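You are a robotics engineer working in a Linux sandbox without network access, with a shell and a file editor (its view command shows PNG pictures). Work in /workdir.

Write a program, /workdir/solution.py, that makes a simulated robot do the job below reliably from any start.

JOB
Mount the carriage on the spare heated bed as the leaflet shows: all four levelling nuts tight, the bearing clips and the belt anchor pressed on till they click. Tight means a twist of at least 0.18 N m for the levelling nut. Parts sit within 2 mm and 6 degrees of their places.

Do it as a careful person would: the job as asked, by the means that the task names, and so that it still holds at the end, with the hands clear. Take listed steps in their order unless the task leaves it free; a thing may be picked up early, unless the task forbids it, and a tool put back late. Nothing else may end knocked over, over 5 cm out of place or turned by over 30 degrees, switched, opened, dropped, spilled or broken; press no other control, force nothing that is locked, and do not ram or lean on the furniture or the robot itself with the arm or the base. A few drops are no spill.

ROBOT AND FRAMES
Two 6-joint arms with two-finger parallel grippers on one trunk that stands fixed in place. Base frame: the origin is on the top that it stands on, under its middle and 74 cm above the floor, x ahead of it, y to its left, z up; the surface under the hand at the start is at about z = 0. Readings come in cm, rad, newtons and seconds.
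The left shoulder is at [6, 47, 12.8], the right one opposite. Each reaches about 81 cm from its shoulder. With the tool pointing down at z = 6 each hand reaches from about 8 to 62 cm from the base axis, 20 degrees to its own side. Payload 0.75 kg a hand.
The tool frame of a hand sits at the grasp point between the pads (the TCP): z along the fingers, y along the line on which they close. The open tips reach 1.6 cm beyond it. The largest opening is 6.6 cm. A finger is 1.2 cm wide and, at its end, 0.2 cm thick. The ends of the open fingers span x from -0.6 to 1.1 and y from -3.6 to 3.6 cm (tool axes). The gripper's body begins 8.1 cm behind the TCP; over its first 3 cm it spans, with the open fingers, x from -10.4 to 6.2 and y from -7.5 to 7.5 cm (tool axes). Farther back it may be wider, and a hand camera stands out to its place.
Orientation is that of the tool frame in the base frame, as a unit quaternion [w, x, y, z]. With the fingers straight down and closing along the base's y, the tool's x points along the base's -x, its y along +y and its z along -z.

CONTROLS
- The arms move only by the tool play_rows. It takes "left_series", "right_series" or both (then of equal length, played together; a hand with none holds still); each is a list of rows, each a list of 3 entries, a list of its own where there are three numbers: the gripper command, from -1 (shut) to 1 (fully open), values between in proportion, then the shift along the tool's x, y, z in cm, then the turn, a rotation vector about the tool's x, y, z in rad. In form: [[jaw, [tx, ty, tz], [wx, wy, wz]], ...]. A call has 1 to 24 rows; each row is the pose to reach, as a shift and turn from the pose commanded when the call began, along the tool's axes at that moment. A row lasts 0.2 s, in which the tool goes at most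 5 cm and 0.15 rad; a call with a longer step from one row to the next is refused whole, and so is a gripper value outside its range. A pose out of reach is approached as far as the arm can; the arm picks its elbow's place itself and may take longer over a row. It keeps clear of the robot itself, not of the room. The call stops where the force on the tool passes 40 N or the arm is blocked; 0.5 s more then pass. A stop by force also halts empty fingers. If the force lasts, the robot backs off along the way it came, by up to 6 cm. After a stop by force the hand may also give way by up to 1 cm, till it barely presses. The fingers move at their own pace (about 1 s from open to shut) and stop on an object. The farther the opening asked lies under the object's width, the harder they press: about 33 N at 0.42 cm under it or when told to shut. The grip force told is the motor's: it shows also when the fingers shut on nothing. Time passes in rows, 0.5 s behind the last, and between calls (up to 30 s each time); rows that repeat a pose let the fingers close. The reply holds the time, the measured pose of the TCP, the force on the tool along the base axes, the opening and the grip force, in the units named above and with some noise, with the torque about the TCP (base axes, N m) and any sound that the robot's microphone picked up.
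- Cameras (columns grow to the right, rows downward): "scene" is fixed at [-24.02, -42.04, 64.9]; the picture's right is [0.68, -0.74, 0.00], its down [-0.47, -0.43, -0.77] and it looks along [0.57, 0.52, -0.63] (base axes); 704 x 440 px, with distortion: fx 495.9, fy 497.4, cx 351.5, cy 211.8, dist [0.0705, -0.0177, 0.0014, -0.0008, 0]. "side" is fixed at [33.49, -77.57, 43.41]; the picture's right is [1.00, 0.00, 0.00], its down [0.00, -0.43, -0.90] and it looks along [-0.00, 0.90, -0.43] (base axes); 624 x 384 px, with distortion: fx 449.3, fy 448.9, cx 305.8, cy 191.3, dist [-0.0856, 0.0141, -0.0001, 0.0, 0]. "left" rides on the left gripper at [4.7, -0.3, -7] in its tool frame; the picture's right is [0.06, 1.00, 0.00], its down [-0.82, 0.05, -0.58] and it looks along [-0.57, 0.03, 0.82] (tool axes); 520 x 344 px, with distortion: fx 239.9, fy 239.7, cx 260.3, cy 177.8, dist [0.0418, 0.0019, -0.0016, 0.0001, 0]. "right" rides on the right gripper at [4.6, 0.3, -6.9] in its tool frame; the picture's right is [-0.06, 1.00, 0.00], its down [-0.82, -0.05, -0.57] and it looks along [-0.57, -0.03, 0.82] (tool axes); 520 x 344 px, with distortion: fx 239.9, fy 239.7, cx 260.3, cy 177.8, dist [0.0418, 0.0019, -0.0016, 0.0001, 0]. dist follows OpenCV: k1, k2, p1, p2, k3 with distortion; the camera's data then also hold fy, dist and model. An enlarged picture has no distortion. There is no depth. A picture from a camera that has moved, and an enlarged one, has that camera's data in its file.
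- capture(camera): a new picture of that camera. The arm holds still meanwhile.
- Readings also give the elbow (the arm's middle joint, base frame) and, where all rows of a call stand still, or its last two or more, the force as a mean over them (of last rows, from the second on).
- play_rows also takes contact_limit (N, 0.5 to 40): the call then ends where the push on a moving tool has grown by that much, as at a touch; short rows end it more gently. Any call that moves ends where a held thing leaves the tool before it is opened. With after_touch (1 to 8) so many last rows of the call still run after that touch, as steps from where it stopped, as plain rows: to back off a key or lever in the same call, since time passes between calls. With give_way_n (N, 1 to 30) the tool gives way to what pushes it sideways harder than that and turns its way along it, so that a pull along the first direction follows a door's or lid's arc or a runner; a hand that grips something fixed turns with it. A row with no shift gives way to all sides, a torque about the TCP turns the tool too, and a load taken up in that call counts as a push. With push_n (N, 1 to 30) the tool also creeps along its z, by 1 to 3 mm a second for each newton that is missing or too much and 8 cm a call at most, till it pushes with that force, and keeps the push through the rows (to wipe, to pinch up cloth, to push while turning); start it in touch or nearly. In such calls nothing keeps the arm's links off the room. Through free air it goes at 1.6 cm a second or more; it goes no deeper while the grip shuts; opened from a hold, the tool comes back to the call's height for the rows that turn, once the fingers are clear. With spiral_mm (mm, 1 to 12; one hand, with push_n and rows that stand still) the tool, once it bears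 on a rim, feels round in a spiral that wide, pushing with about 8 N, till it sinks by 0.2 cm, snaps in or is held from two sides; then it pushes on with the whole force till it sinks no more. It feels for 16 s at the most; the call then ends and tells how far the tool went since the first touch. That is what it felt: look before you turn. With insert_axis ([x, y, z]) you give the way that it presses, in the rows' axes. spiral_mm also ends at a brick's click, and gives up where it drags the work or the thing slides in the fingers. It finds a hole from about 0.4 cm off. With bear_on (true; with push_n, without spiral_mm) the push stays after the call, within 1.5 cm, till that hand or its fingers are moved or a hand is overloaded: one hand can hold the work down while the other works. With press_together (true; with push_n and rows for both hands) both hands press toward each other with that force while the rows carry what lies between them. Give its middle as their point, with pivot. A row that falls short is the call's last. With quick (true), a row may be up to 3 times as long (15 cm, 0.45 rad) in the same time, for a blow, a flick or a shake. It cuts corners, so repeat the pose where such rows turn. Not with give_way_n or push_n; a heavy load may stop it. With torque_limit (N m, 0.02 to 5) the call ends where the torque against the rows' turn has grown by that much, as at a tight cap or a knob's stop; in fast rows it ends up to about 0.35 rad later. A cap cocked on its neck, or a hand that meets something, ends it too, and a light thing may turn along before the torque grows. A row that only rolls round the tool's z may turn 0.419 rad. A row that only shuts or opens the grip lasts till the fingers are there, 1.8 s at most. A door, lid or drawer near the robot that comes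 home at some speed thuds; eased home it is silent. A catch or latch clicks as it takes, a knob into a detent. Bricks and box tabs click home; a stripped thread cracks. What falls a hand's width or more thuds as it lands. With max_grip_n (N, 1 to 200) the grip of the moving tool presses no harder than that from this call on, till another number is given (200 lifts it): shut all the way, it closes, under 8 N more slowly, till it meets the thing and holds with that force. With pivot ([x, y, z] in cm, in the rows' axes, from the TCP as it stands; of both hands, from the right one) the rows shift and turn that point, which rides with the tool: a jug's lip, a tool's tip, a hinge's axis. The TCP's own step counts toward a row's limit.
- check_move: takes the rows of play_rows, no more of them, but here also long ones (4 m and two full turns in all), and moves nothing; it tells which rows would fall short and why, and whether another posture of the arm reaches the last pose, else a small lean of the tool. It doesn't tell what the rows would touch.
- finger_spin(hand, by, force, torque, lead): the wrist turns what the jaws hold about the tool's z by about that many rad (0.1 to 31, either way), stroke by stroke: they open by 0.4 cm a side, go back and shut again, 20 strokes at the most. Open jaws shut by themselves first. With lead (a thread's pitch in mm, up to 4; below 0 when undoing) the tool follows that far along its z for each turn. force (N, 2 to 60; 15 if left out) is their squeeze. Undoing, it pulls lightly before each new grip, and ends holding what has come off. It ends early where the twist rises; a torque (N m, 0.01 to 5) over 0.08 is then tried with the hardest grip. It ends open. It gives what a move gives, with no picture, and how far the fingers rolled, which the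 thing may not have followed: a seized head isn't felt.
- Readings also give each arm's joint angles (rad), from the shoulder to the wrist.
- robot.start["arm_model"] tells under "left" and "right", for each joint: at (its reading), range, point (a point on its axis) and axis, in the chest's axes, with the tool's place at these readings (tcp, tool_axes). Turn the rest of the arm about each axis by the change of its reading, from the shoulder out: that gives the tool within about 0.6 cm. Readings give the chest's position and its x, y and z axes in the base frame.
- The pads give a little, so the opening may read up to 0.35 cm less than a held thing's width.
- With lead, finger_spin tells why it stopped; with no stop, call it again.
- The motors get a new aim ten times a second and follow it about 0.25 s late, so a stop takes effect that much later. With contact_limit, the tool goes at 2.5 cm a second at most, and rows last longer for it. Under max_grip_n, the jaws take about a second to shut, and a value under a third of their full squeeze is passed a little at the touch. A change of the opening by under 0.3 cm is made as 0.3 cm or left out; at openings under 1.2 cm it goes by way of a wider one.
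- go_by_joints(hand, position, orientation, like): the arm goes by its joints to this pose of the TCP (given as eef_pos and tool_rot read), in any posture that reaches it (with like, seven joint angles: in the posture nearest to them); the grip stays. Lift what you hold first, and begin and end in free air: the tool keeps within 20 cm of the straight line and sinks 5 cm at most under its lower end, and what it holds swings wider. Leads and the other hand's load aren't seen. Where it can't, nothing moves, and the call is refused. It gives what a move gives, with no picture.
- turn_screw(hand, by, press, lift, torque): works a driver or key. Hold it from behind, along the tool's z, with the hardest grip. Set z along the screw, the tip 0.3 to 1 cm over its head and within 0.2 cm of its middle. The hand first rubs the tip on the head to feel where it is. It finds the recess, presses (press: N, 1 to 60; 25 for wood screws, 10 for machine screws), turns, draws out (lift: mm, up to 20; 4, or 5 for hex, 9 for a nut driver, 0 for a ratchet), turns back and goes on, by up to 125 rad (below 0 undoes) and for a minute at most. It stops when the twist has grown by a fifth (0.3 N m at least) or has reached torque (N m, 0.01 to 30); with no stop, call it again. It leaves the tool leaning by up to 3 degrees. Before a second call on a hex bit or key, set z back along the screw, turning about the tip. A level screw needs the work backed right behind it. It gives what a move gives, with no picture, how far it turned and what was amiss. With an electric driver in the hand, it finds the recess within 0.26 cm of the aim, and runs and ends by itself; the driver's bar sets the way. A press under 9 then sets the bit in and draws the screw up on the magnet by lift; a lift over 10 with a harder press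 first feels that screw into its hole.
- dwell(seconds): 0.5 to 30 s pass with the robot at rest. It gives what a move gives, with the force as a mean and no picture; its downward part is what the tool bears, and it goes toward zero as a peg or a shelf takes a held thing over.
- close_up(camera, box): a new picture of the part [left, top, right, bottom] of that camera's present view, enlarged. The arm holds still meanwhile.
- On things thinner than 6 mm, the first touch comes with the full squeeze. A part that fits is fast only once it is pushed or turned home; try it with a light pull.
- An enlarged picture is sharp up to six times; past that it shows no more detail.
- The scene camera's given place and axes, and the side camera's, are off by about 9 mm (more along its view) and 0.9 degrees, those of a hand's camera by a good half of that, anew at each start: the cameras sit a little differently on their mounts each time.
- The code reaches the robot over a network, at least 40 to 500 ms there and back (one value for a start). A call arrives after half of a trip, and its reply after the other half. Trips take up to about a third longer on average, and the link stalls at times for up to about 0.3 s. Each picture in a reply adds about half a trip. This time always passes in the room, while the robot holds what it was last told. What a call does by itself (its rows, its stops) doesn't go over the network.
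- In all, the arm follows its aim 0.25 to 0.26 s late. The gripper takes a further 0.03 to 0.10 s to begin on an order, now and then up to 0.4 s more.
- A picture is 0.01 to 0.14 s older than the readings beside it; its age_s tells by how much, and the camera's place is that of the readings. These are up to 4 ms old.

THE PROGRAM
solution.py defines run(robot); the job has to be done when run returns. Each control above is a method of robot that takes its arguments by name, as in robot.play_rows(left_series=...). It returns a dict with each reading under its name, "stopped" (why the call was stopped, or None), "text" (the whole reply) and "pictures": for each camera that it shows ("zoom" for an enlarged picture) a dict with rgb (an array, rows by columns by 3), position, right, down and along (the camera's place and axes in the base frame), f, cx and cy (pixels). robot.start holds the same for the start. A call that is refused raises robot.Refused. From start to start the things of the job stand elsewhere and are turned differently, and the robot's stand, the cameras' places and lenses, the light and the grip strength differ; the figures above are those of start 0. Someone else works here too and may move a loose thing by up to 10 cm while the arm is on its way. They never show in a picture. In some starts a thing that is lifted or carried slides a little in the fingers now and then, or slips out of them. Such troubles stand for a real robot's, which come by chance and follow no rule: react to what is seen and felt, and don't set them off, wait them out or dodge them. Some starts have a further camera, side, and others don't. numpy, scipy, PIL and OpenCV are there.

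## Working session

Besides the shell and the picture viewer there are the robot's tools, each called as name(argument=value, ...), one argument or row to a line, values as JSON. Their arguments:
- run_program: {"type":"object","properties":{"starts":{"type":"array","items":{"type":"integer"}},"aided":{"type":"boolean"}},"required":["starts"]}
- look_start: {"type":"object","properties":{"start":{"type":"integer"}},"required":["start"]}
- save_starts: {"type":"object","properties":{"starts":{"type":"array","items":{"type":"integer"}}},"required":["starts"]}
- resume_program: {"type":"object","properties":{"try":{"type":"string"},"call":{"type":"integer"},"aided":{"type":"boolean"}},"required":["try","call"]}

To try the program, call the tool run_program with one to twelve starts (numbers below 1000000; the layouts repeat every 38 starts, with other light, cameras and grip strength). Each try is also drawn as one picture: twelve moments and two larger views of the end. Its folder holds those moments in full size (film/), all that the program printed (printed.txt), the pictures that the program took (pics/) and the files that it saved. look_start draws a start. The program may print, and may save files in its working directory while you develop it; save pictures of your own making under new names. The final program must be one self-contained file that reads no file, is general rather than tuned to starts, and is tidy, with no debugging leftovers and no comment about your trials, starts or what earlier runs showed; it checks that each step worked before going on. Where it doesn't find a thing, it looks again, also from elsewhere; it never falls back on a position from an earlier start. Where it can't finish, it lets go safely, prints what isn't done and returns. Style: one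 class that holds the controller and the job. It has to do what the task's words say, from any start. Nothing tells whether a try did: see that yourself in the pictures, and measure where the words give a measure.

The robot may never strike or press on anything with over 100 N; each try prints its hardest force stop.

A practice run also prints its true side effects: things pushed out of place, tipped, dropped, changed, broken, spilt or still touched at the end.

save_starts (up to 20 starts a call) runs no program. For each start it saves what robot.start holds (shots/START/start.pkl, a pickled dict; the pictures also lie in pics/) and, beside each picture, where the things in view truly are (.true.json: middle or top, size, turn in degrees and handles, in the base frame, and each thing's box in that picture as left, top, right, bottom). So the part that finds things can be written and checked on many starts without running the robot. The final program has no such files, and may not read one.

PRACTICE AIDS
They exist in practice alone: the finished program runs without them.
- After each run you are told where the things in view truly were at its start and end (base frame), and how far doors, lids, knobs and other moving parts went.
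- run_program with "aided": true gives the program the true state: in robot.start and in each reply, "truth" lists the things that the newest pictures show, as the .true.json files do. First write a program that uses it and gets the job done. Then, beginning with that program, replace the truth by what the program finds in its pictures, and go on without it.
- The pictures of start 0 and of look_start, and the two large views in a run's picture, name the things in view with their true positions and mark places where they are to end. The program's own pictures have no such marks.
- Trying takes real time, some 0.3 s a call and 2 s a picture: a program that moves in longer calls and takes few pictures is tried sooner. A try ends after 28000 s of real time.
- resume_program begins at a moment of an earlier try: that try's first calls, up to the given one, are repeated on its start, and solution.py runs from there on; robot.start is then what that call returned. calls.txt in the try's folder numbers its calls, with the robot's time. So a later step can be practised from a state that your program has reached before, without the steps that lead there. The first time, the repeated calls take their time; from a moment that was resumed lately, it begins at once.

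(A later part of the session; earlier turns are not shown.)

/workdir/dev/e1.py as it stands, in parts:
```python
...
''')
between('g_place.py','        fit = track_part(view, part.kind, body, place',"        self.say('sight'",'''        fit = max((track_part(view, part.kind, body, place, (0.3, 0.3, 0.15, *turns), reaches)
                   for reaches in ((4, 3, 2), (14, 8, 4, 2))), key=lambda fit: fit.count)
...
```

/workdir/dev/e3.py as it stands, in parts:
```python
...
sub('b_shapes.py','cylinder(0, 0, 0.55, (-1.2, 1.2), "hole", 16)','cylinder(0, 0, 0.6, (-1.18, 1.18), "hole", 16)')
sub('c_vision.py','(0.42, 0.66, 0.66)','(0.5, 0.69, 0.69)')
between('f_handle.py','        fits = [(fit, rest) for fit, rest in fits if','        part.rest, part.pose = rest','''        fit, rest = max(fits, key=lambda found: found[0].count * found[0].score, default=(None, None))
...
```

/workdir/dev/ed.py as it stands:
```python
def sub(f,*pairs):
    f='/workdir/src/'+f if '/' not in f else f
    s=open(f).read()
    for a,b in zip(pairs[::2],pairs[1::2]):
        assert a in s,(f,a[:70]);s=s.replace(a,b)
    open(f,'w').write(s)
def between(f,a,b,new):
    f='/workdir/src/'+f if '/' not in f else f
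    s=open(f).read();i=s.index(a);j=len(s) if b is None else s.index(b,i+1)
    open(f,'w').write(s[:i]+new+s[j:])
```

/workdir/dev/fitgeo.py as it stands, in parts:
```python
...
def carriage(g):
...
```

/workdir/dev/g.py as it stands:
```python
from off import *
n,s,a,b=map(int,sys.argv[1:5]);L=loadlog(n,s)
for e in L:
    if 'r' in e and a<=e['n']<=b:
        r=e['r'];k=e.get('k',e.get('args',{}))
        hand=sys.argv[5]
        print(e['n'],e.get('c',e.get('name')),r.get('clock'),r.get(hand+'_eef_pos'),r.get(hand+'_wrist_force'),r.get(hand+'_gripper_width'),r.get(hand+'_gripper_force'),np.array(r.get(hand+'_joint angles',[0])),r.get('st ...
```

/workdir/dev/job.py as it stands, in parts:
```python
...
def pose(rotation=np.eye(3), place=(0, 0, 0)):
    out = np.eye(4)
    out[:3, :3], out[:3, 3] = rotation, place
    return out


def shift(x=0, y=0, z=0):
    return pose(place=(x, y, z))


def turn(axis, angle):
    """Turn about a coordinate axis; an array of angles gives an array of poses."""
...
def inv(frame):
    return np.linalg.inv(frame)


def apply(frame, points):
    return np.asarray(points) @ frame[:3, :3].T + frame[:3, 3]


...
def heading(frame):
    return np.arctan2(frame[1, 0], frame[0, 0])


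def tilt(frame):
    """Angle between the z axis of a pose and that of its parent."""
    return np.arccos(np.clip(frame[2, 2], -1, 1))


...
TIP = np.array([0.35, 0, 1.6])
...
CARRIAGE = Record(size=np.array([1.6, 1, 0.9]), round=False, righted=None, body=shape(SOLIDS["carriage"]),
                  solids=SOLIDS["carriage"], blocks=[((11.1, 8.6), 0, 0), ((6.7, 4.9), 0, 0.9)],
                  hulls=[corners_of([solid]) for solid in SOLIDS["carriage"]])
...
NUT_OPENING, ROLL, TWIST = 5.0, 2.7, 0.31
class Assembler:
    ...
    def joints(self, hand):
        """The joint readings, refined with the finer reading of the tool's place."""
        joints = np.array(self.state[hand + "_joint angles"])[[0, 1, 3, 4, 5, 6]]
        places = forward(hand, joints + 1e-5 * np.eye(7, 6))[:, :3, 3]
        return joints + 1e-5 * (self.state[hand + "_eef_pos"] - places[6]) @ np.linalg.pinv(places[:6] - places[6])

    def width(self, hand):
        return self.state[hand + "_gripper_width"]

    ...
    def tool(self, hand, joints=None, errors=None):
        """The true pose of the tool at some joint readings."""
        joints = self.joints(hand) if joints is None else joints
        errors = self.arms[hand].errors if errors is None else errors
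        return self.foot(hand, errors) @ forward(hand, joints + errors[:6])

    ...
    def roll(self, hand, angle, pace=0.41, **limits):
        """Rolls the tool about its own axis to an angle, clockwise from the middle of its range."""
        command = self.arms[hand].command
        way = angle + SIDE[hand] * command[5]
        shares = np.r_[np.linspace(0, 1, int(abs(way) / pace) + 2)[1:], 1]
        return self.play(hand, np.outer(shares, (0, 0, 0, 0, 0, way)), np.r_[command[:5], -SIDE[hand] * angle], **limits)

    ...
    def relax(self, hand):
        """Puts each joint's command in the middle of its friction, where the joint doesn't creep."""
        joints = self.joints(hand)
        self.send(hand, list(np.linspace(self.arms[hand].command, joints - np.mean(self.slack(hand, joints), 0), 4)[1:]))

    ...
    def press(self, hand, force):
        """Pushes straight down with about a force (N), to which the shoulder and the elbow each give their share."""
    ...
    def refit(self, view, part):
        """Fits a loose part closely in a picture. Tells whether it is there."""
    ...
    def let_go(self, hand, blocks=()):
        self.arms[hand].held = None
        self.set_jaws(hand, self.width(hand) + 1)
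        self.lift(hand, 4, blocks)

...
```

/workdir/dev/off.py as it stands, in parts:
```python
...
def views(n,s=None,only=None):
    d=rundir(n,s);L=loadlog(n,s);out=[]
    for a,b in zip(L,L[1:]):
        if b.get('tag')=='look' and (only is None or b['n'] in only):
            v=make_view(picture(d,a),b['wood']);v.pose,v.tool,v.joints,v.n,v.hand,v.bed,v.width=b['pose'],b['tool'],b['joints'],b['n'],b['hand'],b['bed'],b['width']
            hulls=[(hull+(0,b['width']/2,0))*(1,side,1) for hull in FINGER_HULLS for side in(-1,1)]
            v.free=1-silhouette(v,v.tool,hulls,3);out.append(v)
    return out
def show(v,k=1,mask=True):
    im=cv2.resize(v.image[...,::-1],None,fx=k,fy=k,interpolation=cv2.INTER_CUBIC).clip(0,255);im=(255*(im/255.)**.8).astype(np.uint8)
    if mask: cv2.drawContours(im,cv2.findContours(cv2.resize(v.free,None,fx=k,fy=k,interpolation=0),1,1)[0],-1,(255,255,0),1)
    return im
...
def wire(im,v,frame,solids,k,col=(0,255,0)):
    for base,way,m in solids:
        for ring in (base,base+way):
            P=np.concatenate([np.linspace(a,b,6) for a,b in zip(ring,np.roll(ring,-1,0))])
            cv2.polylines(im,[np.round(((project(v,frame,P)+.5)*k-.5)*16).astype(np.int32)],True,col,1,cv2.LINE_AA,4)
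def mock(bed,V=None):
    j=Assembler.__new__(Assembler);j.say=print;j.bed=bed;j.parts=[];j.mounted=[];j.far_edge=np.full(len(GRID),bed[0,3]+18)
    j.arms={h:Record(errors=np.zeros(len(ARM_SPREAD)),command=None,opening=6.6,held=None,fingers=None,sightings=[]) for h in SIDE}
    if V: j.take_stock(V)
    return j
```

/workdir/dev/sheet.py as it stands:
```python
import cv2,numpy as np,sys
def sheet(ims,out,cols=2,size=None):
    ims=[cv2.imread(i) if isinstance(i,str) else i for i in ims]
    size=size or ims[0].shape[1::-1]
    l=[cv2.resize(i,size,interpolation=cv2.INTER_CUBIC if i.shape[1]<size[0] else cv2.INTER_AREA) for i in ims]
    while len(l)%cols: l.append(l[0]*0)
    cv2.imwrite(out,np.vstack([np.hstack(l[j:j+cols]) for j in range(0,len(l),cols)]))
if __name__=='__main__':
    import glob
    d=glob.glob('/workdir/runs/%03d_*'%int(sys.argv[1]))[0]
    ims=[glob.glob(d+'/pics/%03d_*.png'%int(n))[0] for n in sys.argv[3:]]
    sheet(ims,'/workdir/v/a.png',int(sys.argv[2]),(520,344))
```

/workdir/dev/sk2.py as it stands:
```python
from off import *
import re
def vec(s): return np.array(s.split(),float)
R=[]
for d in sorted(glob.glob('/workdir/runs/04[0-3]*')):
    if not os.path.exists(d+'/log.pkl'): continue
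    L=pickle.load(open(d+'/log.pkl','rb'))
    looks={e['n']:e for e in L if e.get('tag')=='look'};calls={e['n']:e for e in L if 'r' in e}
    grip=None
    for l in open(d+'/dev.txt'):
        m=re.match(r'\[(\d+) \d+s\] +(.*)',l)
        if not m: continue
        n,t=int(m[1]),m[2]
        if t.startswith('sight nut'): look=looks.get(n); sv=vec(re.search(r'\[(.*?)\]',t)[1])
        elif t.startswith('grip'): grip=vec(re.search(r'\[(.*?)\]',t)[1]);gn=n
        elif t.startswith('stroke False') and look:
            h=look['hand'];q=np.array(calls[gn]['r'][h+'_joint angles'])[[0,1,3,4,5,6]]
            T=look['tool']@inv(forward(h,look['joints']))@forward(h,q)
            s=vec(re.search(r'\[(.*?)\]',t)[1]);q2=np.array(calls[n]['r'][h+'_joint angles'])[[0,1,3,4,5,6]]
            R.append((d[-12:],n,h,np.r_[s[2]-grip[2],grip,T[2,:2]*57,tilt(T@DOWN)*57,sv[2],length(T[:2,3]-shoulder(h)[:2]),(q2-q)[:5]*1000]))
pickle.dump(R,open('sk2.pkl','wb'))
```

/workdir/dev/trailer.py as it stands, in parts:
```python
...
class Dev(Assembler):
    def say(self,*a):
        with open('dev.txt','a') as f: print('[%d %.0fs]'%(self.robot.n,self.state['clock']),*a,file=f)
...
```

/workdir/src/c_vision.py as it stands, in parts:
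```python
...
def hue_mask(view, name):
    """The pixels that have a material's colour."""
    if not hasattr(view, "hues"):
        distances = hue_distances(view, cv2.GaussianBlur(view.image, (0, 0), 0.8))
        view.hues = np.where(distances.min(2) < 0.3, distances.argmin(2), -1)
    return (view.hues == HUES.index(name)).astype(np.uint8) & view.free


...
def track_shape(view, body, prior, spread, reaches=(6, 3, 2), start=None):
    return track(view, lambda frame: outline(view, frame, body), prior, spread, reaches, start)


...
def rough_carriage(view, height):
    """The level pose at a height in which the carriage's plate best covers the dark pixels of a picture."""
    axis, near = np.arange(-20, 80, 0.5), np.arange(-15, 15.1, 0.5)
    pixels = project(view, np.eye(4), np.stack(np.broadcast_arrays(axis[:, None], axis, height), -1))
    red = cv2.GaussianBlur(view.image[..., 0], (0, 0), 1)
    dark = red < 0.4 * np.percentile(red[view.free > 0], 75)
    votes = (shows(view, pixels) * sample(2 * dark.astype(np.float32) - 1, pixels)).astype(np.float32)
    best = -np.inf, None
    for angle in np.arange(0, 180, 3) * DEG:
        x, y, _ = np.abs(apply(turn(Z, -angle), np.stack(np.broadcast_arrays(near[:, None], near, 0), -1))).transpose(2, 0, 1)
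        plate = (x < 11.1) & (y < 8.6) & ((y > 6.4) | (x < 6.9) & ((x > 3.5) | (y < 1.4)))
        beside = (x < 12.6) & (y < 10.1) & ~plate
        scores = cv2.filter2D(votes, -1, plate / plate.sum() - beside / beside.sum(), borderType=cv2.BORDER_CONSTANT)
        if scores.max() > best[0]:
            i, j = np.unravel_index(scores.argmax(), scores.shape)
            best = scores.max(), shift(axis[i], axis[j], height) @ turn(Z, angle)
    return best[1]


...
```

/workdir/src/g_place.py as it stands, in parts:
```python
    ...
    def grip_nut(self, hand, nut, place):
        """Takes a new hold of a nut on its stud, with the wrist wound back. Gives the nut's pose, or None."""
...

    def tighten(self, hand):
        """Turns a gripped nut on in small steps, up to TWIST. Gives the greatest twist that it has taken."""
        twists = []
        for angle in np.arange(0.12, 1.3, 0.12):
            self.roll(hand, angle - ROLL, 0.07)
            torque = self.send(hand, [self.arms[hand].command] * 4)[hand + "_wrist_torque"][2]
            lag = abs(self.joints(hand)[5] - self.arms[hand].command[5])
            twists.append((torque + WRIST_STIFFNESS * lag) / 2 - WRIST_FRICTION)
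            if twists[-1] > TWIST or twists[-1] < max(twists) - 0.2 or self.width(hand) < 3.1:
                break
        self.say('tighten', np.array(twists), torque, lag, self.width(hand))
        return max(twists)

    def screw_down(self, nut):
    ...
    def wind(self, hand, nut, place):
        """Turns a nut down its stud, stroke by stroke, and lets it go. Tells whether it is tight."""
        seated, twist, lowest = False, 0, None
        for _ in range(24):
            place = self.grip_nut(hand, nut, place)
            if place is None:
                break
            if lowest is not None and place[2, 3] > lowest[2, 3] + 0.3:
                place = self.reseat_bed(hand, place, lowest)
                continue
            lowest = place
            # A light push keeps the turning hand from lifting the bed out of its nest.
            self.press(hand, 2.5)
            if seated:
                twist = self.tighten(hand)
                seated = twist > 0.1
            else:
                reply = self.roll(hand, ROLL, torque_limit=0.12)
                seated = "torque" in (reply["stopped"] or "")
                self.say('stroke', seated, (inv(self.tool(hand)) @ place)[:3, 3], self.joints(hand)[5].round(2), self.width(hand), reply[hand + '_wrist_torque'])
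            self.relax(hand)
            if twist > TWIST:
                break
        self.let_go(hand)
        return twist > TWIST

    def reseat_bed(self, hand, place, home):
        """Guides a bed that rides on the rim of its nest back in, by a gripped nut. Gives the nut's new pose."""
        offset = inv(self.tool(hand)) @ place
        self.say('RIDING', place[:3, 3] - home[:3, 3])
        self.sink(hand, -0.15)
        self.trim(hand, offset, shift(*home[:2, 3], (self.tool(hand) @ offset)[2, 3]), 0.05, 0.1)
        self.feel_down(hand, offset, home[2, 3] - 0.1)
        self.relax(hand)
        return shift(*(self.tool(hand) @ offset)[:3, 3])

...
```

run_program(
  starts=[0,127],
)

```text
start 0: the program ran to its end; ended at 2559 s after 1620 calls; force stops 0; side effects: none; picture: runs/045_start0/film.png
truly, at the start (base frame, cm): bed carriage middle [35.9, 36.7, 1.9], turned 180.0 degrees; silicone spacer middle [19.2, -1.1, 0.9], turned 89.0 degrees; linear bearing middle [22.8, -21.1, 0.7], turned 86.0 degrees; silicone spacer middle [45.9, -17.6, 0.9], turned 175.0 degrees; linear bearing middle [41.6, -12.2, 0.7], turned 26.0 degrees; silicone spacer middle [8.8, -14.0, 0.9], turned -115.0 degrees; linear bearing middle [48.3, 18.5, 0.7], turned -29.0 degrees; silicone spacer middle [23.2, -14.0, 0.9], turned -141.0 degrees; linear bearing middle [55.9, -11.7, 0.7], turned 67.0 degrees; levelling nut middle [48.4, 0.2, 0.5], turned -101.0 degrees; levelling nut middle [21.1, -31.1, 0.5], turned 8.0 degrees; levelling nut middle [54.4, -17.6, 0.5], turned 127.0 degrees; levelling nut middle [46.4, -23.8, 0.5], turned -53.0 degrees; bearing clip middle [17.3, 3.2, 1.0], turned -65.0 degrees; bearing clip middle [22.3,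 -7.3, 1.0], turned -76.0 degrees; bearing clip middle [19.1, -16.5, 1.0], turned -76.0 degrees
truly, at the end (base frame, cm): bed carriage middle [34.7, 8.1, 3.5], turned 90.0 degrees; silicone spacer middle [27.3, 18.1, 2.0], turned 97.0 degrees; linear bearing middle [22.8, -21.1, 0.7], turned 86.0 degrees; silicone spacer middle [27.3, -2.0, 2.0], turned 177.0 degrees; linear bearing middle [41.6, -12.2, 0.7], turned 26.0 degrees; silicone spacer middle [42.3, -1.9, 2.0], turned -112.0 degrees; linear bearing middle [48.3, 18.5, 0.7], turned -29.0 degrees; silicone spacer middle [42.3, 18.1, 2.0], turned 171.0 degrees; linear bearing middle [55.9, -11.7, 0.7], turned 67.0 degrees; levelling nut middle [27.3, 18.1, 3.8], turned -98.0 degrees; levelling nut middle [42.3, 18.1, 3.8], turned -68.0 degrees; levelling nut middle [27.3, -1.9, 3.8], turned 116.0 degrees; levelling nut middle [42.3, -1.9, 3.8], turned -31.0 degrees; bearing clip middle [17.3, 3.2, 1.0], turned -65.0 degrees; bearing clip middle [22.3, -7.3, 1.0], turned -76.0 degrees; bearing clip middle [19.1, -16.5, 1.0], turned -76.0 degrees
press None stops None

start 127: the program ran to its end; ended at 610 s after 392 calls; force stops 0; side effects: none; picture: runs/045_start127/film.png
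truly, at the start (base frame, cm): bed carriage middle [25.1, 36.4, 1.5], turned 76.0 degrees; silicone spacer middle [51.8, 3.1, 0.9], turned 178.0 degrees; linear bearing middle [21.1, 15.2, 0.7], turned 141.0 degrees; silicone spacer middle [36.8, -33.3, 0.9], turned -143.0 degrees; linear bearing middle [46.7, -2.1, 0.7], turned 106.0 degrees; silicone spacer middle [42.4, -23.1, 0.9], turned -4.0 degrees; linear bearing middle [47.3, 3.0, 0.7], turned 130.0 degrees; silicone spacer middle [25.5, -9.1, 0.9], turned 115.0 degrees; linear bearing middle [56.0, -16.0, 0.7], turned -153.0 degrees; levelling nut middle [55.4, -24.2, 0.5], turned 176.0 degrees; levelling nut middle [48.7, -20.0, 0.5], turned -110.0 degrees; levelling nut middle [51.3, 9.2, 0.5], turned -73.0 degrees; levelling nut middle [47.8, -10.2, 0.5], turned -74.0 degrees; bearing clip middle [19.9, -26.2, 1.0], turned 25.0 degrees; bearing clip middle [30.0, -19.3, 1.0], turned -136.0 degrees; bearing clip middle [53.0, -3.8, 1.0], turned 162.0 degrees
truly, at the end (base frame, cm): bed carriage middle [33.0, 9.1, 4.5], turned 163.0 degrees; silicone spacer middle [42.4, 18.0, 2.0], turned 94.0 degrees; linear bearing middle [21.1, 15.2, 0.7], turned 141.0 degrees; silicone spacer middle [42.2, -2.1, 2.0], turned -71.0 degrees; linear bearing middle [46.7, -2.1, 0.7], turned 106.0 degrees; silicone spacer middle [27.2, -2.0, 2.0], turned 36.0 degrees; linear bearing middle [47.3, 3.0, 0.7], turned 130.0 degrees; silicone spacer middle [27.4, 18.0, 2.0], turned 158.0 degrees; linear bearing middle [56.0, -16.0, 0.7], turned -153.0 degrees; levelling nut middle [55.4, -24.2, 0.5], turned 176.0 degrees; levelling nut middle [48.7, -20.0, 0.5], turned -110.0 degrees; levelling nut middle [51.3,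 9.2, 0.5], turned -73.0 degrees; levelling nut middle [47.8, -10.2, 0.5], turned -74.0 degrees; bearing clip middle [19.9, -26.2, 1.0], turned 25.0 degrees; bearing clip middle [30.0, -19.3, 1.0], turned -136.0 degrees; bearing clip middle [53.0, -3.8, 1.0], turned 162.0 degrees
Traceback (most recent call last):
  File "solution.py", line 1784, in mount_part
    if self.fit_part(self.fetch(kind, seat), seat):
       ~~~~~~~~~~~~~^^^^^^^^^^^^^^^^^^^^^^^^^^^^^^
  File "solution.py", line 1756, in fit_part
    place = self.engage(hand, seat)
  File "solution.py", line 1580, in engage
    self.carry_level(hand, self.tool(hand) @ held.offset, place @ shift(z=level + 2))
    ~~~~~~~~~~~~~~~~^^^^^^^^^^^^^^^^^^^^^^^^^^^^^^^^^^^^^^^^^^^^^^^^^^^^^^^^^^^^^^^^^
  File "solution.py", line 1902, in carry
    raise InterruptedError('dropped')
InterruptedError: dropped

During handling of the above exception, another exception occurred:

Traceback (most recent call last):
  File "solution.py", line 1875, in run
    try: experiment(job)
         ~~~~~~~~~~^^^^^
  File "solution.py", line 1908, in experiment
    j.mount_part('carriage',STEPS['carriage'][0])
    ~~~~~~~~~~~~^^^^^^^^^^^^^^^^^^^^^^^^^^^^^^^^^
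  File "solution.py", line 1791, in mount_part
    self.look_for(hand, part)
    ~~~~~~~~~~~~~^^^^^^^^^^^^
  File "solution.py", line 1247, in look_for
    self.find_carriage(part.pose[:2, 3])
    ~~~~~~~~~~~~~~~~~~^^^^^^^^^^^^^^^^^^
  File "solution.py", line 1906, in fc
    of(*a);p=j.loose('carriage')[0];j.say('FOUND',untwist(p.pose)*[1,1,1,57,57,57],tilt(p.pose)*57)
    ~~^^^^
  File "solution.py", line 1241, in find_carriage
    raise RuntimeError("the carriage was not found")
RuntimeError: the carriage was not found
press None stops None
```

```bash
cd /workdir; for s in 0 127; do grep 'INDUCE\|RIDING\|lifted\|rests\|AMISS\|SEARCH\|NOTE\|DROP\|FOUND\|picked carr\|ASTRAY\|missed\|fitted [cn]' runs/045_start$s/dev.txt | cut -c1-150 | head -70; echo; done
```

```text
[278 451s] picked carriage [35.22 36.83  1.56] [0.3  0.01 1.72] 0.95 left (0, 180) [0. 0. 0.] [-0.05 -0.01 -0.  ]
[287 471s] DROP 0 22 0
[292 480s] FOUND [34.08 30.8   1.45 -0.73  0.62 87.79] 0.8618469732108571
[308 503s] picked carriage [34.07 30.75  1.62] [ 0.47 -0.07  1.77] 0.95 left (0, 180) [0. 0. 0.] [ 0.07 -0.12  0.06]
[316 518s] DROP 0 12 0.2
[320 526s] FOUND [ 34.42  23.94   3.15  -0.7   11.72 101.06] 10.257729912982661
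[338 551s] picked carriage [34.32 23.91  3.34] [0.33 0.04 1.68] 0.95 left (0, 180) [0. 0. 0.] [-0.05  0.   -0.03]
[346 566s] DROP 2 -1 0.8
[350 572s] FOUND [ 36.32   7.18   1.6   -0.2    0.87 135.37] 0.694610490025187
[363 590s] picked carriage [36.26  7.18  1.68] [0.45 0.13 1.88] 0.95 left (0, 180) [0. 0. 0.] [-0.02 -0.16  0.16]
[369 600s] DROP 0.5 0.5 0.05
[373 608s] FOUND [34.87  8.61  4.98 -0.09 -0.19 92.47] 0.18935489112034745
[385 626s] picked carriage [34.88  8.61  5.14] [0.32 0.11 1.83] 0.95 left (0, 180) [0. 0. 0.] [-0.11  0.03  0.11]
[407 654s] == fitted carriage
[515 825s] INDUCE 0
[517 829s] lifted [1.11 0.03 1.  ]
[522 835s] rests [1.25 0.08 0.63]
[526 840s] RIDING [1.27 0.06 0.54]
[549 871s] RIDING [ 0.19 -0.15  0.65]
[560 886s] RIDING [0.12 0.02 0.51]
[573 902s] RIDING [-0.01 -0.06  0.66]
[586 920s] RIDING [0.04 0.01 0.53]
[605 946s] RIDING [-0.02  0.    0.49]
[616 960s] RIDING [ 0.04 -0.08  0.65]
[631 980s] RIDING [ 0.   -0.07  0.65]
[636 988s] NOTE play_rows {'stopped': 'stopped in row 4 (right hand): the held thing left the tool; the commanded pose is now the measured one'}
[873 1328s] == fitted nut
[959 1489s] INDUCE 1
[961 1493s] lifted [0.37 1.22 1.41]
[965 1498s] rests [0.27 1.4  0.6 ]
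[969 1503s] RIDING [0.2  1.44 0.56]
[1028 1605s] == fitted nut
[1121 1774s] INDUCE 2
[1123 1778s] lifted [ 0.36 -0.56  1.12]
[1128 1784s] rests [ 0.25 -0.53  0.75]
[1131 1788s] RIDING [ 0.23 -0.55  0.67]
[1148 1810s] RIDING [-0.05 -0.01  0.52]
[1156 1820s] RIDING [ 0.07 -0.1   0.52]
[1168 1836s] RIDING [ 0.05 -0.01  0.49]
[1179 1850s] RIDING [ 0.01 -0.02  0.52]
[1187 1860s] RIDING [ 0.06 -0.09  0.51]
[1199 1876s] RIDING [ 0.05 -0.03  0.5 ]
[1209 1889s] RIDING [ 0.05 -0.05  0.51]
[1218 1901s] RIDING [ 0.03 -0.01  0.5 ]
[1227 1912s] RIDING [ 0.01 -0.03  0.52]
[1237 1925s] RIDING [-0.   -0.03  0.51]
[1250 1941s] RIDING [ 0.04 -0.06  0.51]
[1325 2066s] == fitted nut
[1325 2066s] SEARCH nut
[1471 2331s] INDUCE 3
[1473 2334s] lifted [-0.11  0.1   0.88]
[1478 2340s] rests [0.23 0.44 0.82]
[1481 2344s] RIDING [0.27 0.42 0.66]
[1496 2363s] RIDING [-0.01  0.01  0.51]
[1508 2379s] RIDING [-0.06  0.02  0.5 ]
[1522 2398s] RIDING [-0.05 -0.05  0.49]
[1536 2416s] RIDING [-0.08 -0.    0.49]
[1550 2435s] RIDING [-0.03 -0.05  0.5 ]
[1616 2550s] == fitted nut

[270 413s] picked carriage [24.95 36.55  1.24] [ 0.37 -0.07  1.84] 0.95 left (0, 180) [0. 0. 0.] [ 0.05 -0.04  0.13]
[278 428s] DROP 0 0 0.2
[282 436s] FOUND [ 34.69   7.82   1.73  -0.     0.02 100.82] 0.017281740122429588
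[297 455s] picked carriage [34.64  7.77  1.8 ] [0.32 0.04 1.67] 0.95 left (0, 180) [0. 0. 0.] [-0.05  0.02 -0.05]
[303 465s] DROP 1 7 0.6
[307 471s] FOUND [ 35.5   15.     3.83  -1.47 -14.04 124.66] 11.45199450681011
[321 488s] picked carriage [35.44 14.92  3.85] [ 0.15 -0.05  1.68] 0.95 left (0, 180) [0. 0. 0.] [-0.07  0.19 -0.01]
[329 502s] DROP 0 16 0.1
[333 510s] FOUND [ 33.84  25.     3.06 -10.98  10.96  90.47] 13.9297856482952
[350 532s] picked carriage [33.79 25.02  3.29] [0.47 0.04 1.66] 0.95 left (0, 180) [0. 0. 0.] [-0.03 -0.13 -0.03]
[358 548s] DROP -1.5 1 1.3
```

```bash
cd /workdir; awk -F'[][ ]' '($2>=624 && $2<=873)||($2>=1240 && $2<=1325)||($2>=1540)' runs/045_start0/dev.txt | grep 'sight\|stroke\|RID\|tighten\|misfit' | cut -c1-100 | sed 's/  */ /g' | head -90
```

```text
[630 978s] sight nut 0.92/268 [ -0.19 0.13 0.97 -1.21 -0.94 -89.69]
[631 980s] RIDING [ 0. -0.07 0.65]
[643 996s] sight nut 0.24/68 [ -0.16 0.09 0.49 -0.17 0.29 -89.69]
[645 998s] sight nut 0.24/69 [ -0.15 0.1 0.49 0.15 -0.36 -89.69]
[647 1001s] sight nut 0.94/261 [ -0.13 0.04 0.26 0.31 0.39 -89.69]
[657 1019s] stroke False [0.41 0.13 1.99] 2.69 3.23 [-0.08, -0.21, 0.04]
[663 1028s] sight nut 0.89/260 [ -0.08 0.06 0.25 0.54 0.15 -89.69]
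[673 1041s] sight nut 0.91/253 [ 0.01 0.01 0.19 0.44 0.16 -89.69]
[681 1054s] stroke True [ 0.43 -0.18 1.68] -1.28 3.3 [-0.21, 0.12, -0.02]
[687 1061s] sight nut 0.89/259 [ -0.14 0.1 0.19 0.27 0.3 -89.69]
[693 1069s] sight nut 0.92/265 [ -0.13 0.1 0.19 0.43 0.14 -89.69]
[726 1115s] tighten [-0.03 -0.01 -0.02 -0.01 -0.02 0.03 0.01 0.02 0.03 0.01] 0.02 0.00800000000
[732 1122s] sight nut 0.93/266 [ -0.14 0.11 0.17 0.26 0.37 -89.69]
[741 1139s] stroke False [-0. -0.02 1.76] 2.69 3.23 [0.13, -0.55, 0.03]
[749 1151s] sight nut 0.94/264 [ -0.1 -0.01 0.11 0.25 0.16 -89.69]
[764 1171s] sight nut 0.92/266 [ -0.1 0. 0.12 0.34 0.16 -89.69]
[771 1186s] stroke False [-0.07 0.14 1.5 ] 2.69 3.26 [0.19, -0.44, 0.02]
[777 1195s] sight nut 0.91/260 [ -0.14 0.1 0.06 0.48 0.45 -89.69]
[793 1219s] stroke True [ 0.64 -0.01 2.18] -1.39 3.23 [-0.12, 0.01, -0.09]
[799 1226s] sight nut 0.94/272 [ -0.13 0.11 0.04 0.28 0.35 -89.69]
[826 1264s] tighten [ 0.02 0.04 0.03 -0.06 0. 0.06 0.02 0.03 0.06 -0.03] 0.02 0.00299999999
[832 1271s] sight nut 0.91/270 [ -0.12 0.13 0.02 0.44 0.39 -89.69]
[844 1288s] stroke True [0.17 0.02 2.04] -1.93 3.2 [-0.29, 0.07, -0.15]
[850 1295s] sight nut 0.90/254 [ -0.14 0.12 0.03 0.49 0.48 -89.69]
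[870 1323s] tighten [0.13 0.19 0.15 0.23 0.17 0.11 0.33] 0.38 0.029999999999999583 3.2
[1244 1932s] sight nut 0.94/275 [ 0.09 0.05 0.88 1.82 2.09 -89.69]
[1250 1941s] RIDING [ 0.04 -0.06 0.51]
[1260 1953s] sight nut 0.92/277 [ -0. -0.01 0.31 0.44 0.54 -89.69]
[1264 1963s] stroke False [0.22 0.13 1.92] 2.69 3.26 [-0.05, -0.33, 0.08]
[1268 1969s] sight nut 0.92/270 [ 0.03 0.04 0.25 0.1 0.44 -89.69]
[1273 1981s] stroke False [0.12 0.12 2.07] 2.69 3.26 [0.01, -0.34, 0.05]
[1277 1987s] sight nut 0.93/277 [ 0.12 0.09 0.2 0.52 0.6 -89.69]
[1281 1998s] stroke False [0.03 0.08 2.2 ] 2.7 3.2 [0.07, -0.01, 0.03]
[1285 2004s] sight nut 0.91/266 [ -0.01 0.09 0.13 0.37 0.48 -89.69]
[1296 2024s] stroke False [0.37 0.06 1.89] 2.69 3.2 [0.02, -0.11, 0.03]
[1300 2031s] sight nut 0.94/278 [ 0.13 0.11 0.1 0.36 0.53 -89.69]
[1305 2038s] stroke True [0.42 0.01 2.06] -2.25 3.2 [-0.39, -0.18, -0.15]
[1309 2042s] sight nut 0.92/276 [ 0.09 0.04 0.06 0.44 0.49 -89.69]
[1322 2061s] tighten [0.08 0.09 0.21 0.26 0.36] 0.4 0.03299999999999992 3.2
[1547 2430s] sight nut 0.83/261 [ 0.01 0.13 0.87 -0.66 -1.58 -89.67]
[1550 2435s] RIDING [-0.03 -0.05 0.5 ]
[1561 2449s] sight nut 0.85/260 [ 0.08 0.1 0.28 0.9 -0.26 -89.69]
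[1565 2459s] stroke False [0.21 0.02 1.9 ] -2.69 3.26 [-0.34, 0.11, 0.1]
[1569 2465s] sight nut 0.86/260 [ 0.08 0.11 0.24 0.93 -0.44 -89.69]
[1574 2478s] stroke False [0.19 0.03 1.93] -2.7 3.26 [-0.31, 0.21, 0.09]
[1578 2484s] sight nut 0.86/263 [ 0.05 0.06 0.18 0.97 -0.38 -89.69]
[1582 2495s] stroke False [0.23 0.04 1.94] -2.7 3.2 [-0.21, 0.23, 0.02]
[1586 2502s] sight nut 0.84/254 [ 0.07 0.04 0.12 0.99 -0.39 -89.69]
[1591 2513s] stroke True [0.14 0.07 1.92] -2.65 3.2 [0.39, 0.1, -0.09]
[1595 2520s] sight nut 0.85/271 [ 0.1 0. 0.07 1. -0.58 -89.69]
[1613 2546s] tighten [0.11 0.04 0.19 0.12 0.25 0.25 0.42] 0.49 0.0349999999999997 3.2
```

```bash
cd /workdir/dev; sed -i "s#runs/04\[0-3\]\*#runs/'+sys.argv[1]+'*#; s#open('sk2.pkl'#open('/workdir/dev/sk2.pkl'#" sk2.py; cat >> sk2.py <<'E'
A=np.array([r[3] for r in R])
for lo,hi in((30,45),(45,50),(50,54),(54,58),(58,70)):
    k=(A[:,8]>=lo)&(A[:,8]<hi)
    if k.any(): print('rad',lo,k.sum(),A[k,0].mean().round(3),A[k,0].std().round(3),np.sort(A[k,0])[[0,1,-2,-1]])
E
python sk2.py '04[45]'; python g.py 45 0 763 772 right | cut -c1-120;  python g.py 45 0 631 642 right | cut -c1-120
```

```text
rad 30 13 -0.12 0.024 [-0.16 -0.15 -0.1  -0.07]
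rad 45 27 -0.086 0.042 [-0.16 -0.16 -0.02 -0.02]
rad 54 13 -0.193 0.1 [-0.35 -0.34 -0.11  0.02]
763 play_rows 1171.0 [42.26, -1.55, 5.89] [-2.4, -3.0, -1.6] 5.03 0.1 [ 0.85  0.94  0.    0.62  0.13  1.56 -2.72] None N
764 close_up None None None None None [0] None None
765 play_rows 1173.2 [42.25, -1.68, 5.74] [-5.2, -6.9, -3.1] 5.03 0.0 [ 0.85  0.94  0.    0.63  0.13  1.56 -2.72] None N
766 play_rows 1174.7 [42.25, -1.69, 5.58] [-9.9, -9.4, -2.9] 5.03 0.2 [ 0.85  0.95  0.    0.62  0.13  1.57 -2.72] None N
767 play_rows 1175.8 [42.26, -1.65, 5.5] [-7.9, -8.6, -1.5] 5.03 0.0 [ 0.85  0.96  0.    0.61  0.13  1.57 -2.72] None No
768 play_rows 1177.1 [42.32, -1.63, 5.35] [6.4, 6.9, 1.6] 5.03 0.0 [ 0.85  0.96  0.    0.61  0.13  1.57 -2.72] None None
769 play_rows 1178.4 [42.25, -1.59, 5.28] [-7.6, -6.9, -1.0] 3.33 32.9 [ 0.85  0.96  0.    0.62  0.13  1.57 -2.72] None 
770 play_rows 1179.9 [42.24, -1.58, 5.25] [-7.0, -6.5, 1.3] 3.33 32.6 [ 0.85  0.96  0.    0.62  0.13  1.56 -2.72] None N
771 play_rows 1186.0 [42.24, -1.45, 4.94] [-3.8, -0.8, 1.0] 3.26 33.0 [0.85 0.97 0.   0.61 0.13 1.56 2.69] None None
772 play_rows 1187.3 [42.25, -1.45, 4.95] [7.9, 8.8, 7.0] 3.26 32.7 [0.85 0.96 0.   0.62 0.14 1.55 2.69] None None
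631 play_rows 980.4 [42.08, -1.7, 6.4] [5.0, 6.2, 2.6] 3.23 33.3 [ 0.85  0.98  0.    0.55  0.14  1.64 -2.75] None None
632 play_rows 981.9 [42.07, -1.75, 6.41] [9.0, 9.4, 1.4] 3.23 33.0 [ 0.85  0.97  0.    0.55  0.14  1.64 -2.75] None None
633 play_rows 983.4 [42.04, -1.78, 6.42] [8.6, 10.3, 1.2] 3.23 33.2 [ 0.85  0.97  0.    0.55  0.14  1.64 -2.75] None Non
634 play_rows 984.9 [42.15, -1.69, 6.27] [9.1, 10.0, 0.0] 3.23 32.7 [ 0.85  0.97  0.    0.56  0.14  1.62 -2.75] None Non
635 play_rows 986.5 [42.19, -1.68, 6.47] [11.8, 10.9, 2.4] 3.23 32.7 [ 0.85  0.97  0.    0.56  0.14  1.62 -2.75] None No
636 play_rows 988.4 [42.18, -1.67, 7.16] [-0.2, -1.5, -0.2] 0.0 25.7 [ 0.85  0.96  0.    0.55  0.14  1.63 -2.74] stopped
637 go_by_joints 989.3 [42.15, -1.63, 7.07] [7.0, 7.5, 0.6] 0.0 25.9 [ 0.85  0.96  0.    0.55  0.14  1.63 -2.74] None No
638 play_rows 990.8 [42.11, -1.77, 6.29] [-9.1, -9.6, 0.4] 0.0 26.3 [ 0.85  0.97  0.    0.56  0.14  1.63 -2.75] None Non
639 play_rows 991.9 [42.12, -1.76, 6.28] [6.6, 5.8, 13.7] 0.0 25.7 [ 0.85  0.97  0.    0.56  0.14  1.63 -2.75] None None
640 play_rows 993.0 [42.12, -1.76, 6.28] [-8.6, -10.8, 5.1] 0.0 26.2 [ 0.85  0.98  0.    0.55  0.14  1.63 -2.75] None No
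641 play_rows 994.3 [42.15, -1.76, 6.29] [7.3, 7.9, 6.7] 0.0 25.8 [ 0.85  0.98  0.    0.55  0.14  1.63 -2.75] None None
642 play_rows 996.0 [42.0, -1.63, 6.63] [-7.5, -7.6, -2.6] 4.93 0.0 [ 0.85  0.97  0.    0.55  0.14  1.64 -2.75] None Non
```

```bash
cd /workdir/dev; cat > t8.py <<'E'
from off import *
import time
V=views(45,127,range(358,392));print([v.n for v in V])
v=V[0];j=mock(v.bed);ims=[]
for v in V[:1]+V[8:9]:
  for h in(1.6,3.8):
    t=time.time();r=rough_carriage(v,h);print(v.n,h,r[:3,3],heading(r)*57,time.time()-t)
    for a,b in((0,0),(1,0),(-1,0),(0,1),(0,-1)):
        f=track_shape(v,CARRIAGE.body,r@turn(X,.25*a)@turn(Y,.25*b),(1,1,.4,.08,.08,.1),(14,10,6,4,3,2))
        print('  ',a,b,'%.2f/%d'%(f.score,f.count),f.pose[:3,3],tilt(f.pose)*57)
  im=show(v,1.3);wire(im,v,r,CARRIAGE.solids[:6],1.3);ims.append(im)
sheet(ims,'/workdir/v/a.png',2)
E
python t8.py
```

```text
[362, 364, 366, 368, 370, 372, 374, 376, 378, 380, 382, 384, 386, 388, 390]
362 1.6 [44.   7.   1.6] 161.16370312915637 0.10807132720947266
   0 0 0.29/60 [43.93  7.04  1.91] 2.241477346881411
   1 0 0.32/71 [43.39  6.23  2.11] 5.372348786938471
   -1 0 0.35/77 [44.11  6.89  1.41] 18.630214388556485
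   0 1 0.33/71 [44.44  7.55  1.06] 5.29216367185885
   0 -1 0.24/47 [43.52  6.96  2.07] 13.359459665669894
362 3.8 [43.   7.   3.8] 161.16370312915637 0.10622191429138184
   0 0 0.46/102 [42.79  6.31  3.94] 9.233805751816986
   1 0 0.41/85 [43.01  6.68  3.6 ] 6.409963076474752
   -1 0 0.51/121 [42.83  6.52  4.37] 14.942556259051887
   0 1 0.60/183 [42.85  6.29  5.16] 14.817499653714423
   0 -1 0.38/88 [42.67  6.24  3.76] 10.780205535512009
378 1.6 [48.5 21.   1.6] 83.5663645854885 0.10457420349121094
   0 0 0.33/19 [48.76 20.6   1.67] 3.6937461586016553
   1 0 0.54/36 [47.86 20.89  1.67] 22.977245614678996
   -1 0 0.40/32 [48.24 20.74  1.47] 9.257252173538767
   0 1 0.33/19 [48.61 20.99  1.35] 18.22766188873236
   0 -1 0.31/31 [48.83 20.99  1.56] 15.641808011923912
378 3.8 [47.5 20.   3.8] 89.5353906273091 0.10494494438171387
   0 0 0.27/29 [47.26 20.33  3.96] 7.590077311275593
   1 0 0.43/24 [48.07 20.72  3.62] 10.712077480873948
   -1 0 0.31/34 [47.66 20.18  3.86] 15.941214090688888
   0 1 0.39/21 [47.2  19.8   3.79] 17.09987543318442
   0 -1 0.24/34 [47.26 20.21  3.97] 13.839623367244352
```

View /workdir/v/a.png

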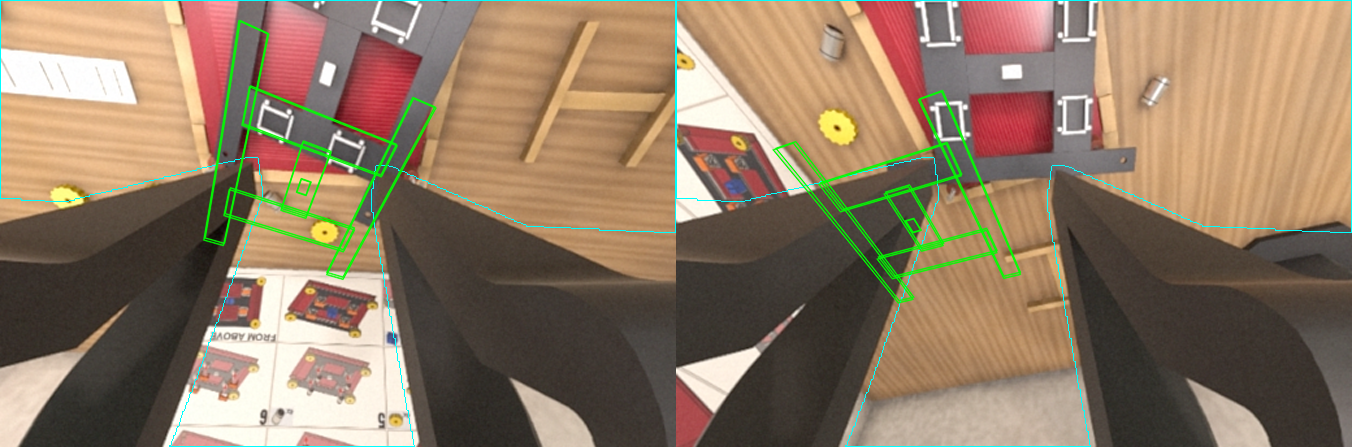

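```bash
cd /workdir/dev; cp job.py job_old.py; python - <<'E'
from ed import *
sub('c_vision.py','''    dark = red < 0.4 * np.percentile(red[view.free > 0], 75)
''','''    dark = red < (0.4 + 0.35 * hue_mask(view, "bearing")) * np.percentile(red[view.free > 0], 75)
''','''best covers the dark pixels of''','''best covers the dark and the grey pixels of''')
E
cat ../src/[a-z]_*.py > job.py; cat > t8.py <<'E'
from off import *
import job_old,re
def tryit(j,v,f):
    for h in(1.6,3.8,0.5):
        p=Record(kind='carriage',rest=CARRIAGE,pose=f(v,h))
        if j.refit(v,p): return '%.1f,%.1f,%.1f'%tuple(p.pose[:3,3])
    return '-'
V=views(45,127,range(358,392));j=mock(V[0].bed)
print([tryit(j,v,rough_carriage) for v in V])
for d in sorted(glob.glob('/workdir/runs/04[23]*')):
    n,s=int(d.split('/')[-1][:3]),int(d.split('start')[-1])
    l=[l for l in open(d+'/dev.txt') if "('ca'" in l];last=int(re.match(r'\[(\d+)',l[0])[1])
    V=[v for v in views(n,s,range(last+1)) if v.hand=='left' and v.bed is not None and abs(apply(v.tool,(0,0,26))[2])<0.9]
    print(s,[(tryit(j,v,job_old.rough_carriage),tryit(j,v,rough_carriage)) for v in V])
E
python t8.py
```

```text
['32.9,9.3,4.2', '-', '-', '-', '32.8,9.3,4.0', '-', '-', '32.9,9.3,4.2', '32.9,9.3,4.2', '-', '-', '-', '-', '-', '-']
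49 [('26.8,41.3,1.5', '26.8,41.3,1.5')]
53 [('41.5,33.2,1.6', '41.5,33.2,1.6')]
54 [('-', '29.6,36.9,1.3'), ('29.6,36.9,1.4', '29.6,36.9,1.4')]
55 [('30.8,46.8,1.4', '30.8,46.8,1.4')]
57 [('40.9,40.8,1.6', '40.9,40.8,1.6')]
58 [('26.5,38.6,1.5', '26.5,38.6,1.5')]
59 [('39.9,56.3,1.2', '39.9,56.3,1.2')]
61 [('43.9,41.6,1.5', '43.9,41.6,1.5')]
62 [('34.1,35.9,1.6', '34.1,35.9,1.6')]
63 [('30.4,36.3,1.3', '30.4,36.3,1.3')]
89 [('25.1,36.7,1.3', '25.1,36.7,1.3')]
94 [('31.0,40.4,1.7', '31.0,40.4,1.7')]
127 [('25.0,36.8,1.3', '25.0,36.8,1.3')]
26 [('27.6,35.9,1.4', '27.6,35.9,1.4')]
27 [('39.2,35.6,1.5', '39.2,35.6,1.5')]
28 [('27.3,42.5,1.5', '27.3,42.5,1.5')]
29 [('29.8,49.5,1.5', '29.8,49.5,1.5')]
30 [('34.4,50.4,1.4', '34.4,50.4,1.4')]
31 [('31.6,41.1,1.5', '31.6,41.1,1.5')]
32 [('30.9,40.6,1.6', '30.9,40.6,1.6')]
33 [('32.5,38.5,1.7', '32.5,38.5,1.7')]
34 [('27.3,36.1,1.3', '27.3,36.1,1.3')]
37 [('37.1,40.1,1.6', '37.1,40.1,1.6')]
48 [('30.4,37.6,1.3', '30.4,37.6,1.3')]
```

```bash
cd /workdir/dev; python - <<'E'
from ed import *
between('g_place.py','''        seated, twist, lowest = False, 0, None
''','''    def reseat_bed(''','''        seated, twist, lowest = False, 0, None
        for stroke in range(24):
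            place = self.grip_nut(hand, nut, place)
            if place is None:
                break
            if lowest is not None and place[2, 3] > lowest[2, 3] + 0.3:
                place = self.reseat_bed(hand, place, lowest @ turn(Z, 2.4 * stroke) @ shift(0.1))
                continue
            lowest = place
            if seated:
                twist = self.tighten(hand, place)
                seated = twist > 0.1
                if twist > TWIST:
                    break
            else:
                # A light push keeps the turning hand from lifting the bed out of its nest.
                self.press(hand, 1.5)
                reply = self.roll(hand, ROLL, torque_limit=0.12)
                seated = "torque" in (reply["stopped"] or "")
                self.say('stroke', seated, (inv(self.tool(hand)) @ place)[:3, 3], self.joints(hand)[5].round(2), self.width(hand), reply[hand + '_wrist_torque'])
                self.relax(hand)
        self.let_go(hand)
        return twist > TWIST

''')
sub('g_place.py','''    def tighten(self, hand):
        """Turns a gripped nut on in small steps, up to TWIST. Gives the greatest twist that it has taken."""
''','''    def tighten(self, hand, place):
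        """Turns a gripped nut on in small steps, up to TWIST. Gives the greatest twist that it has taken.

        A twist doesn't count if the fingertips have come so low that they may have caught on the carriage.
        """
''','''        self.say('tighten', np.array(twists), torque, lag, self.width(hand))
        return max(twists)
''','''        self.say('tighten', np.array(twists), torque, lag, self.width(hand), apply(self.tool(hand), TIP)[2] - place[2, 3])
        return max(twists) if apply(self.tool(hand), TIP)[2] > place[2, 3] + 0.1 else 0
''')
E
cd ..; awk -F'[][ ]' '$2>=300 && $2<=440' runs/043_start29/dev.txt | grep -v 'trim\|feel' | cut -c1-140 | head -60
```

```text
[300 511s] gauge 0.71 0.97/63 [-0.12  0.01  0.    0.02  0.    0.01] [ 0.26 -0.    2.78] [ 14.87 -14.13]
[301 511s] gauge 0.58 0.96/163 [-0.15 -0.    0.    0.02 -0.   -0.01] [0.25 0.01 2.77] [ 14.81 -13.88]
[307 520s] stop 3.33 [ 0.04 -0.12] [-1.19  0.07 -3.11]
[310 523s] gauge 0.76 1.00/66 [-0.08  0.04  0.01  0.    0.   -0.11] [0.27 0.   2.77] [ 14.95 -14.16]
[311 523s] gauge 0.59 0.93/157 [-0.09  0.03  0.01  0.    0.   -0.11] [0.25 0.01 2.76] [ 14.78 -13.95]
[322 539s] stop 3.32 [-0.04  0.12] [-0.96  0.04 -3.18]
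[325 542s] gauge 0.73 0.98/58 [-0.13 -0.    0.    0.01  0.01 -0.02] [ 0.26 -0.    2.77] [ 14.78 -13.99]
[326 542s] gauge 0.58 0.96/153 [-0.16 -0.01  0.    0.01  0.01 -0.03] [0.24 0.01 2.77] [ 14.71 -13.84]
[332 550s] stop 3.36 [0.16 0.08] [-1.17  0.28 -3.14]
[335 553s] gauge 0.71 0.93/63 [-0.1   0.03  0.    0.    0.01 -0.22] [ 0.26 -0.    2.78] [ 14.83 -14.07]
[336 553s] gauge 0.58 0.80/135 [-0.13  0.02  0.    0.    0.01 -0.2 ] [0.24 0.01 2.77] [ 14.75 -13.79]
[341 561s] stop 3.34 [-0.16 -0.06] [-1.01 -0.24 -3.19]
[344 564s] gauge 0.73 0.97/62 [-0.12  0.    0.    0.01  0.01 -0.  ] [0.25 0.   2.79] [ 14.76 -13.91]
[345 564s] gauge 0.59 0.94/166 [-0.15  0.    0.    0.01  0.01 -0.02] [0.24 0.01 2.78] [ 14.66 -13.77]
[357 582s] stop 3.34 [-0.18 -0.02] [-1.01  0.09 -3.18]
[360 584s] gauge 0.71 0.98/58 [-0.11  0.01  0.    0.    0.02 -0.06] [ 0.24 -0.    2.8 ] [ 14.7  -13.83]
[361 584s] gauge 0.59 0.96/152 [-0.14  0.03  0.    0.    0.02 -0.08] [0.23 0.01 2.78] [ 14.65 -13.72]
[370 598s] stop 3.32 [ 0.   -0.12] [-1.08  0.01 -3.14]
[373 601s] gauge 0.69 0.98/61 [-0.12 -0.01  0.01  0.01  0.01 -0.06] [ 0.24 -0.    2.79] [ 14.67 -13.8 ]
[374 601s] gauge 0.58 0.94/160 [-0.15 -0.    0.01  0.01  0.01 -0.07] [0.22 0.01 2.79] [ 14.45 -13.67]
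[383 614s] stop 3.31 [-0.2  0. ] [-0.9  -0.08 -3.18]
[386 617s] gauge 0.72 1.00/58 [-0.12 -0.02  0.    0.    0.01 -0.01] [0.23 0.01 2.81] [ 14.47 -13.79]
[387 617s] gauge 0.58 0.93/151 [-0.14 -0.02  0.    0.01  0.01 -0.04] [0.2  0.02 2.82] [ 14.24 -13.68]
[392 625s] stop 3.29 [ 0.14 -0.16] [-1.3   0.1  -3.03]
[395 630s] SET ASIDE spacer
[419 667s] picked spacer [17.87  0.59  0.06] [ 0.29 -0.02  2.23] 1.26 left (0, 0) [0. 0. 0.] [0.02 0.01 0.03]
[425 678s] gauge 0.70 0.92/36 [-0.19  0.    0.    0.01  0.02  0.01] [0.36 0.   2.29] [-0.09  0.44]
[428 681s] gauge 0.70 0.87/33 [-0.13 -0.02  0.01  0.02  0.05  0.14] [0.35 0.   2.3 ] [-0.09  0.39]
[429 681s] gauge 0.56 0.95/132 [-0.16 -0.04  0.01  0.02  0.05  0.12] [0.33 0.02 2.38] [ 0.45 -2.84]
[436 691s] stop 3.43 [0. 0.] [ 0.08 -0.2  -3.43]
[439 694s] gauge 0.84 0.97/32 [-0.08 -0.08  0.01  0.02  0.06  0.17] [0.25 0.03 2.54] [ 0.45 -2.84]
[440 694s] gauge 0.59 0.90/104 [-0.14 -0.05  0.01  0.02  0.06  0.17] [0.27 0.04 2.47] [ 0.36 -2.78]
```

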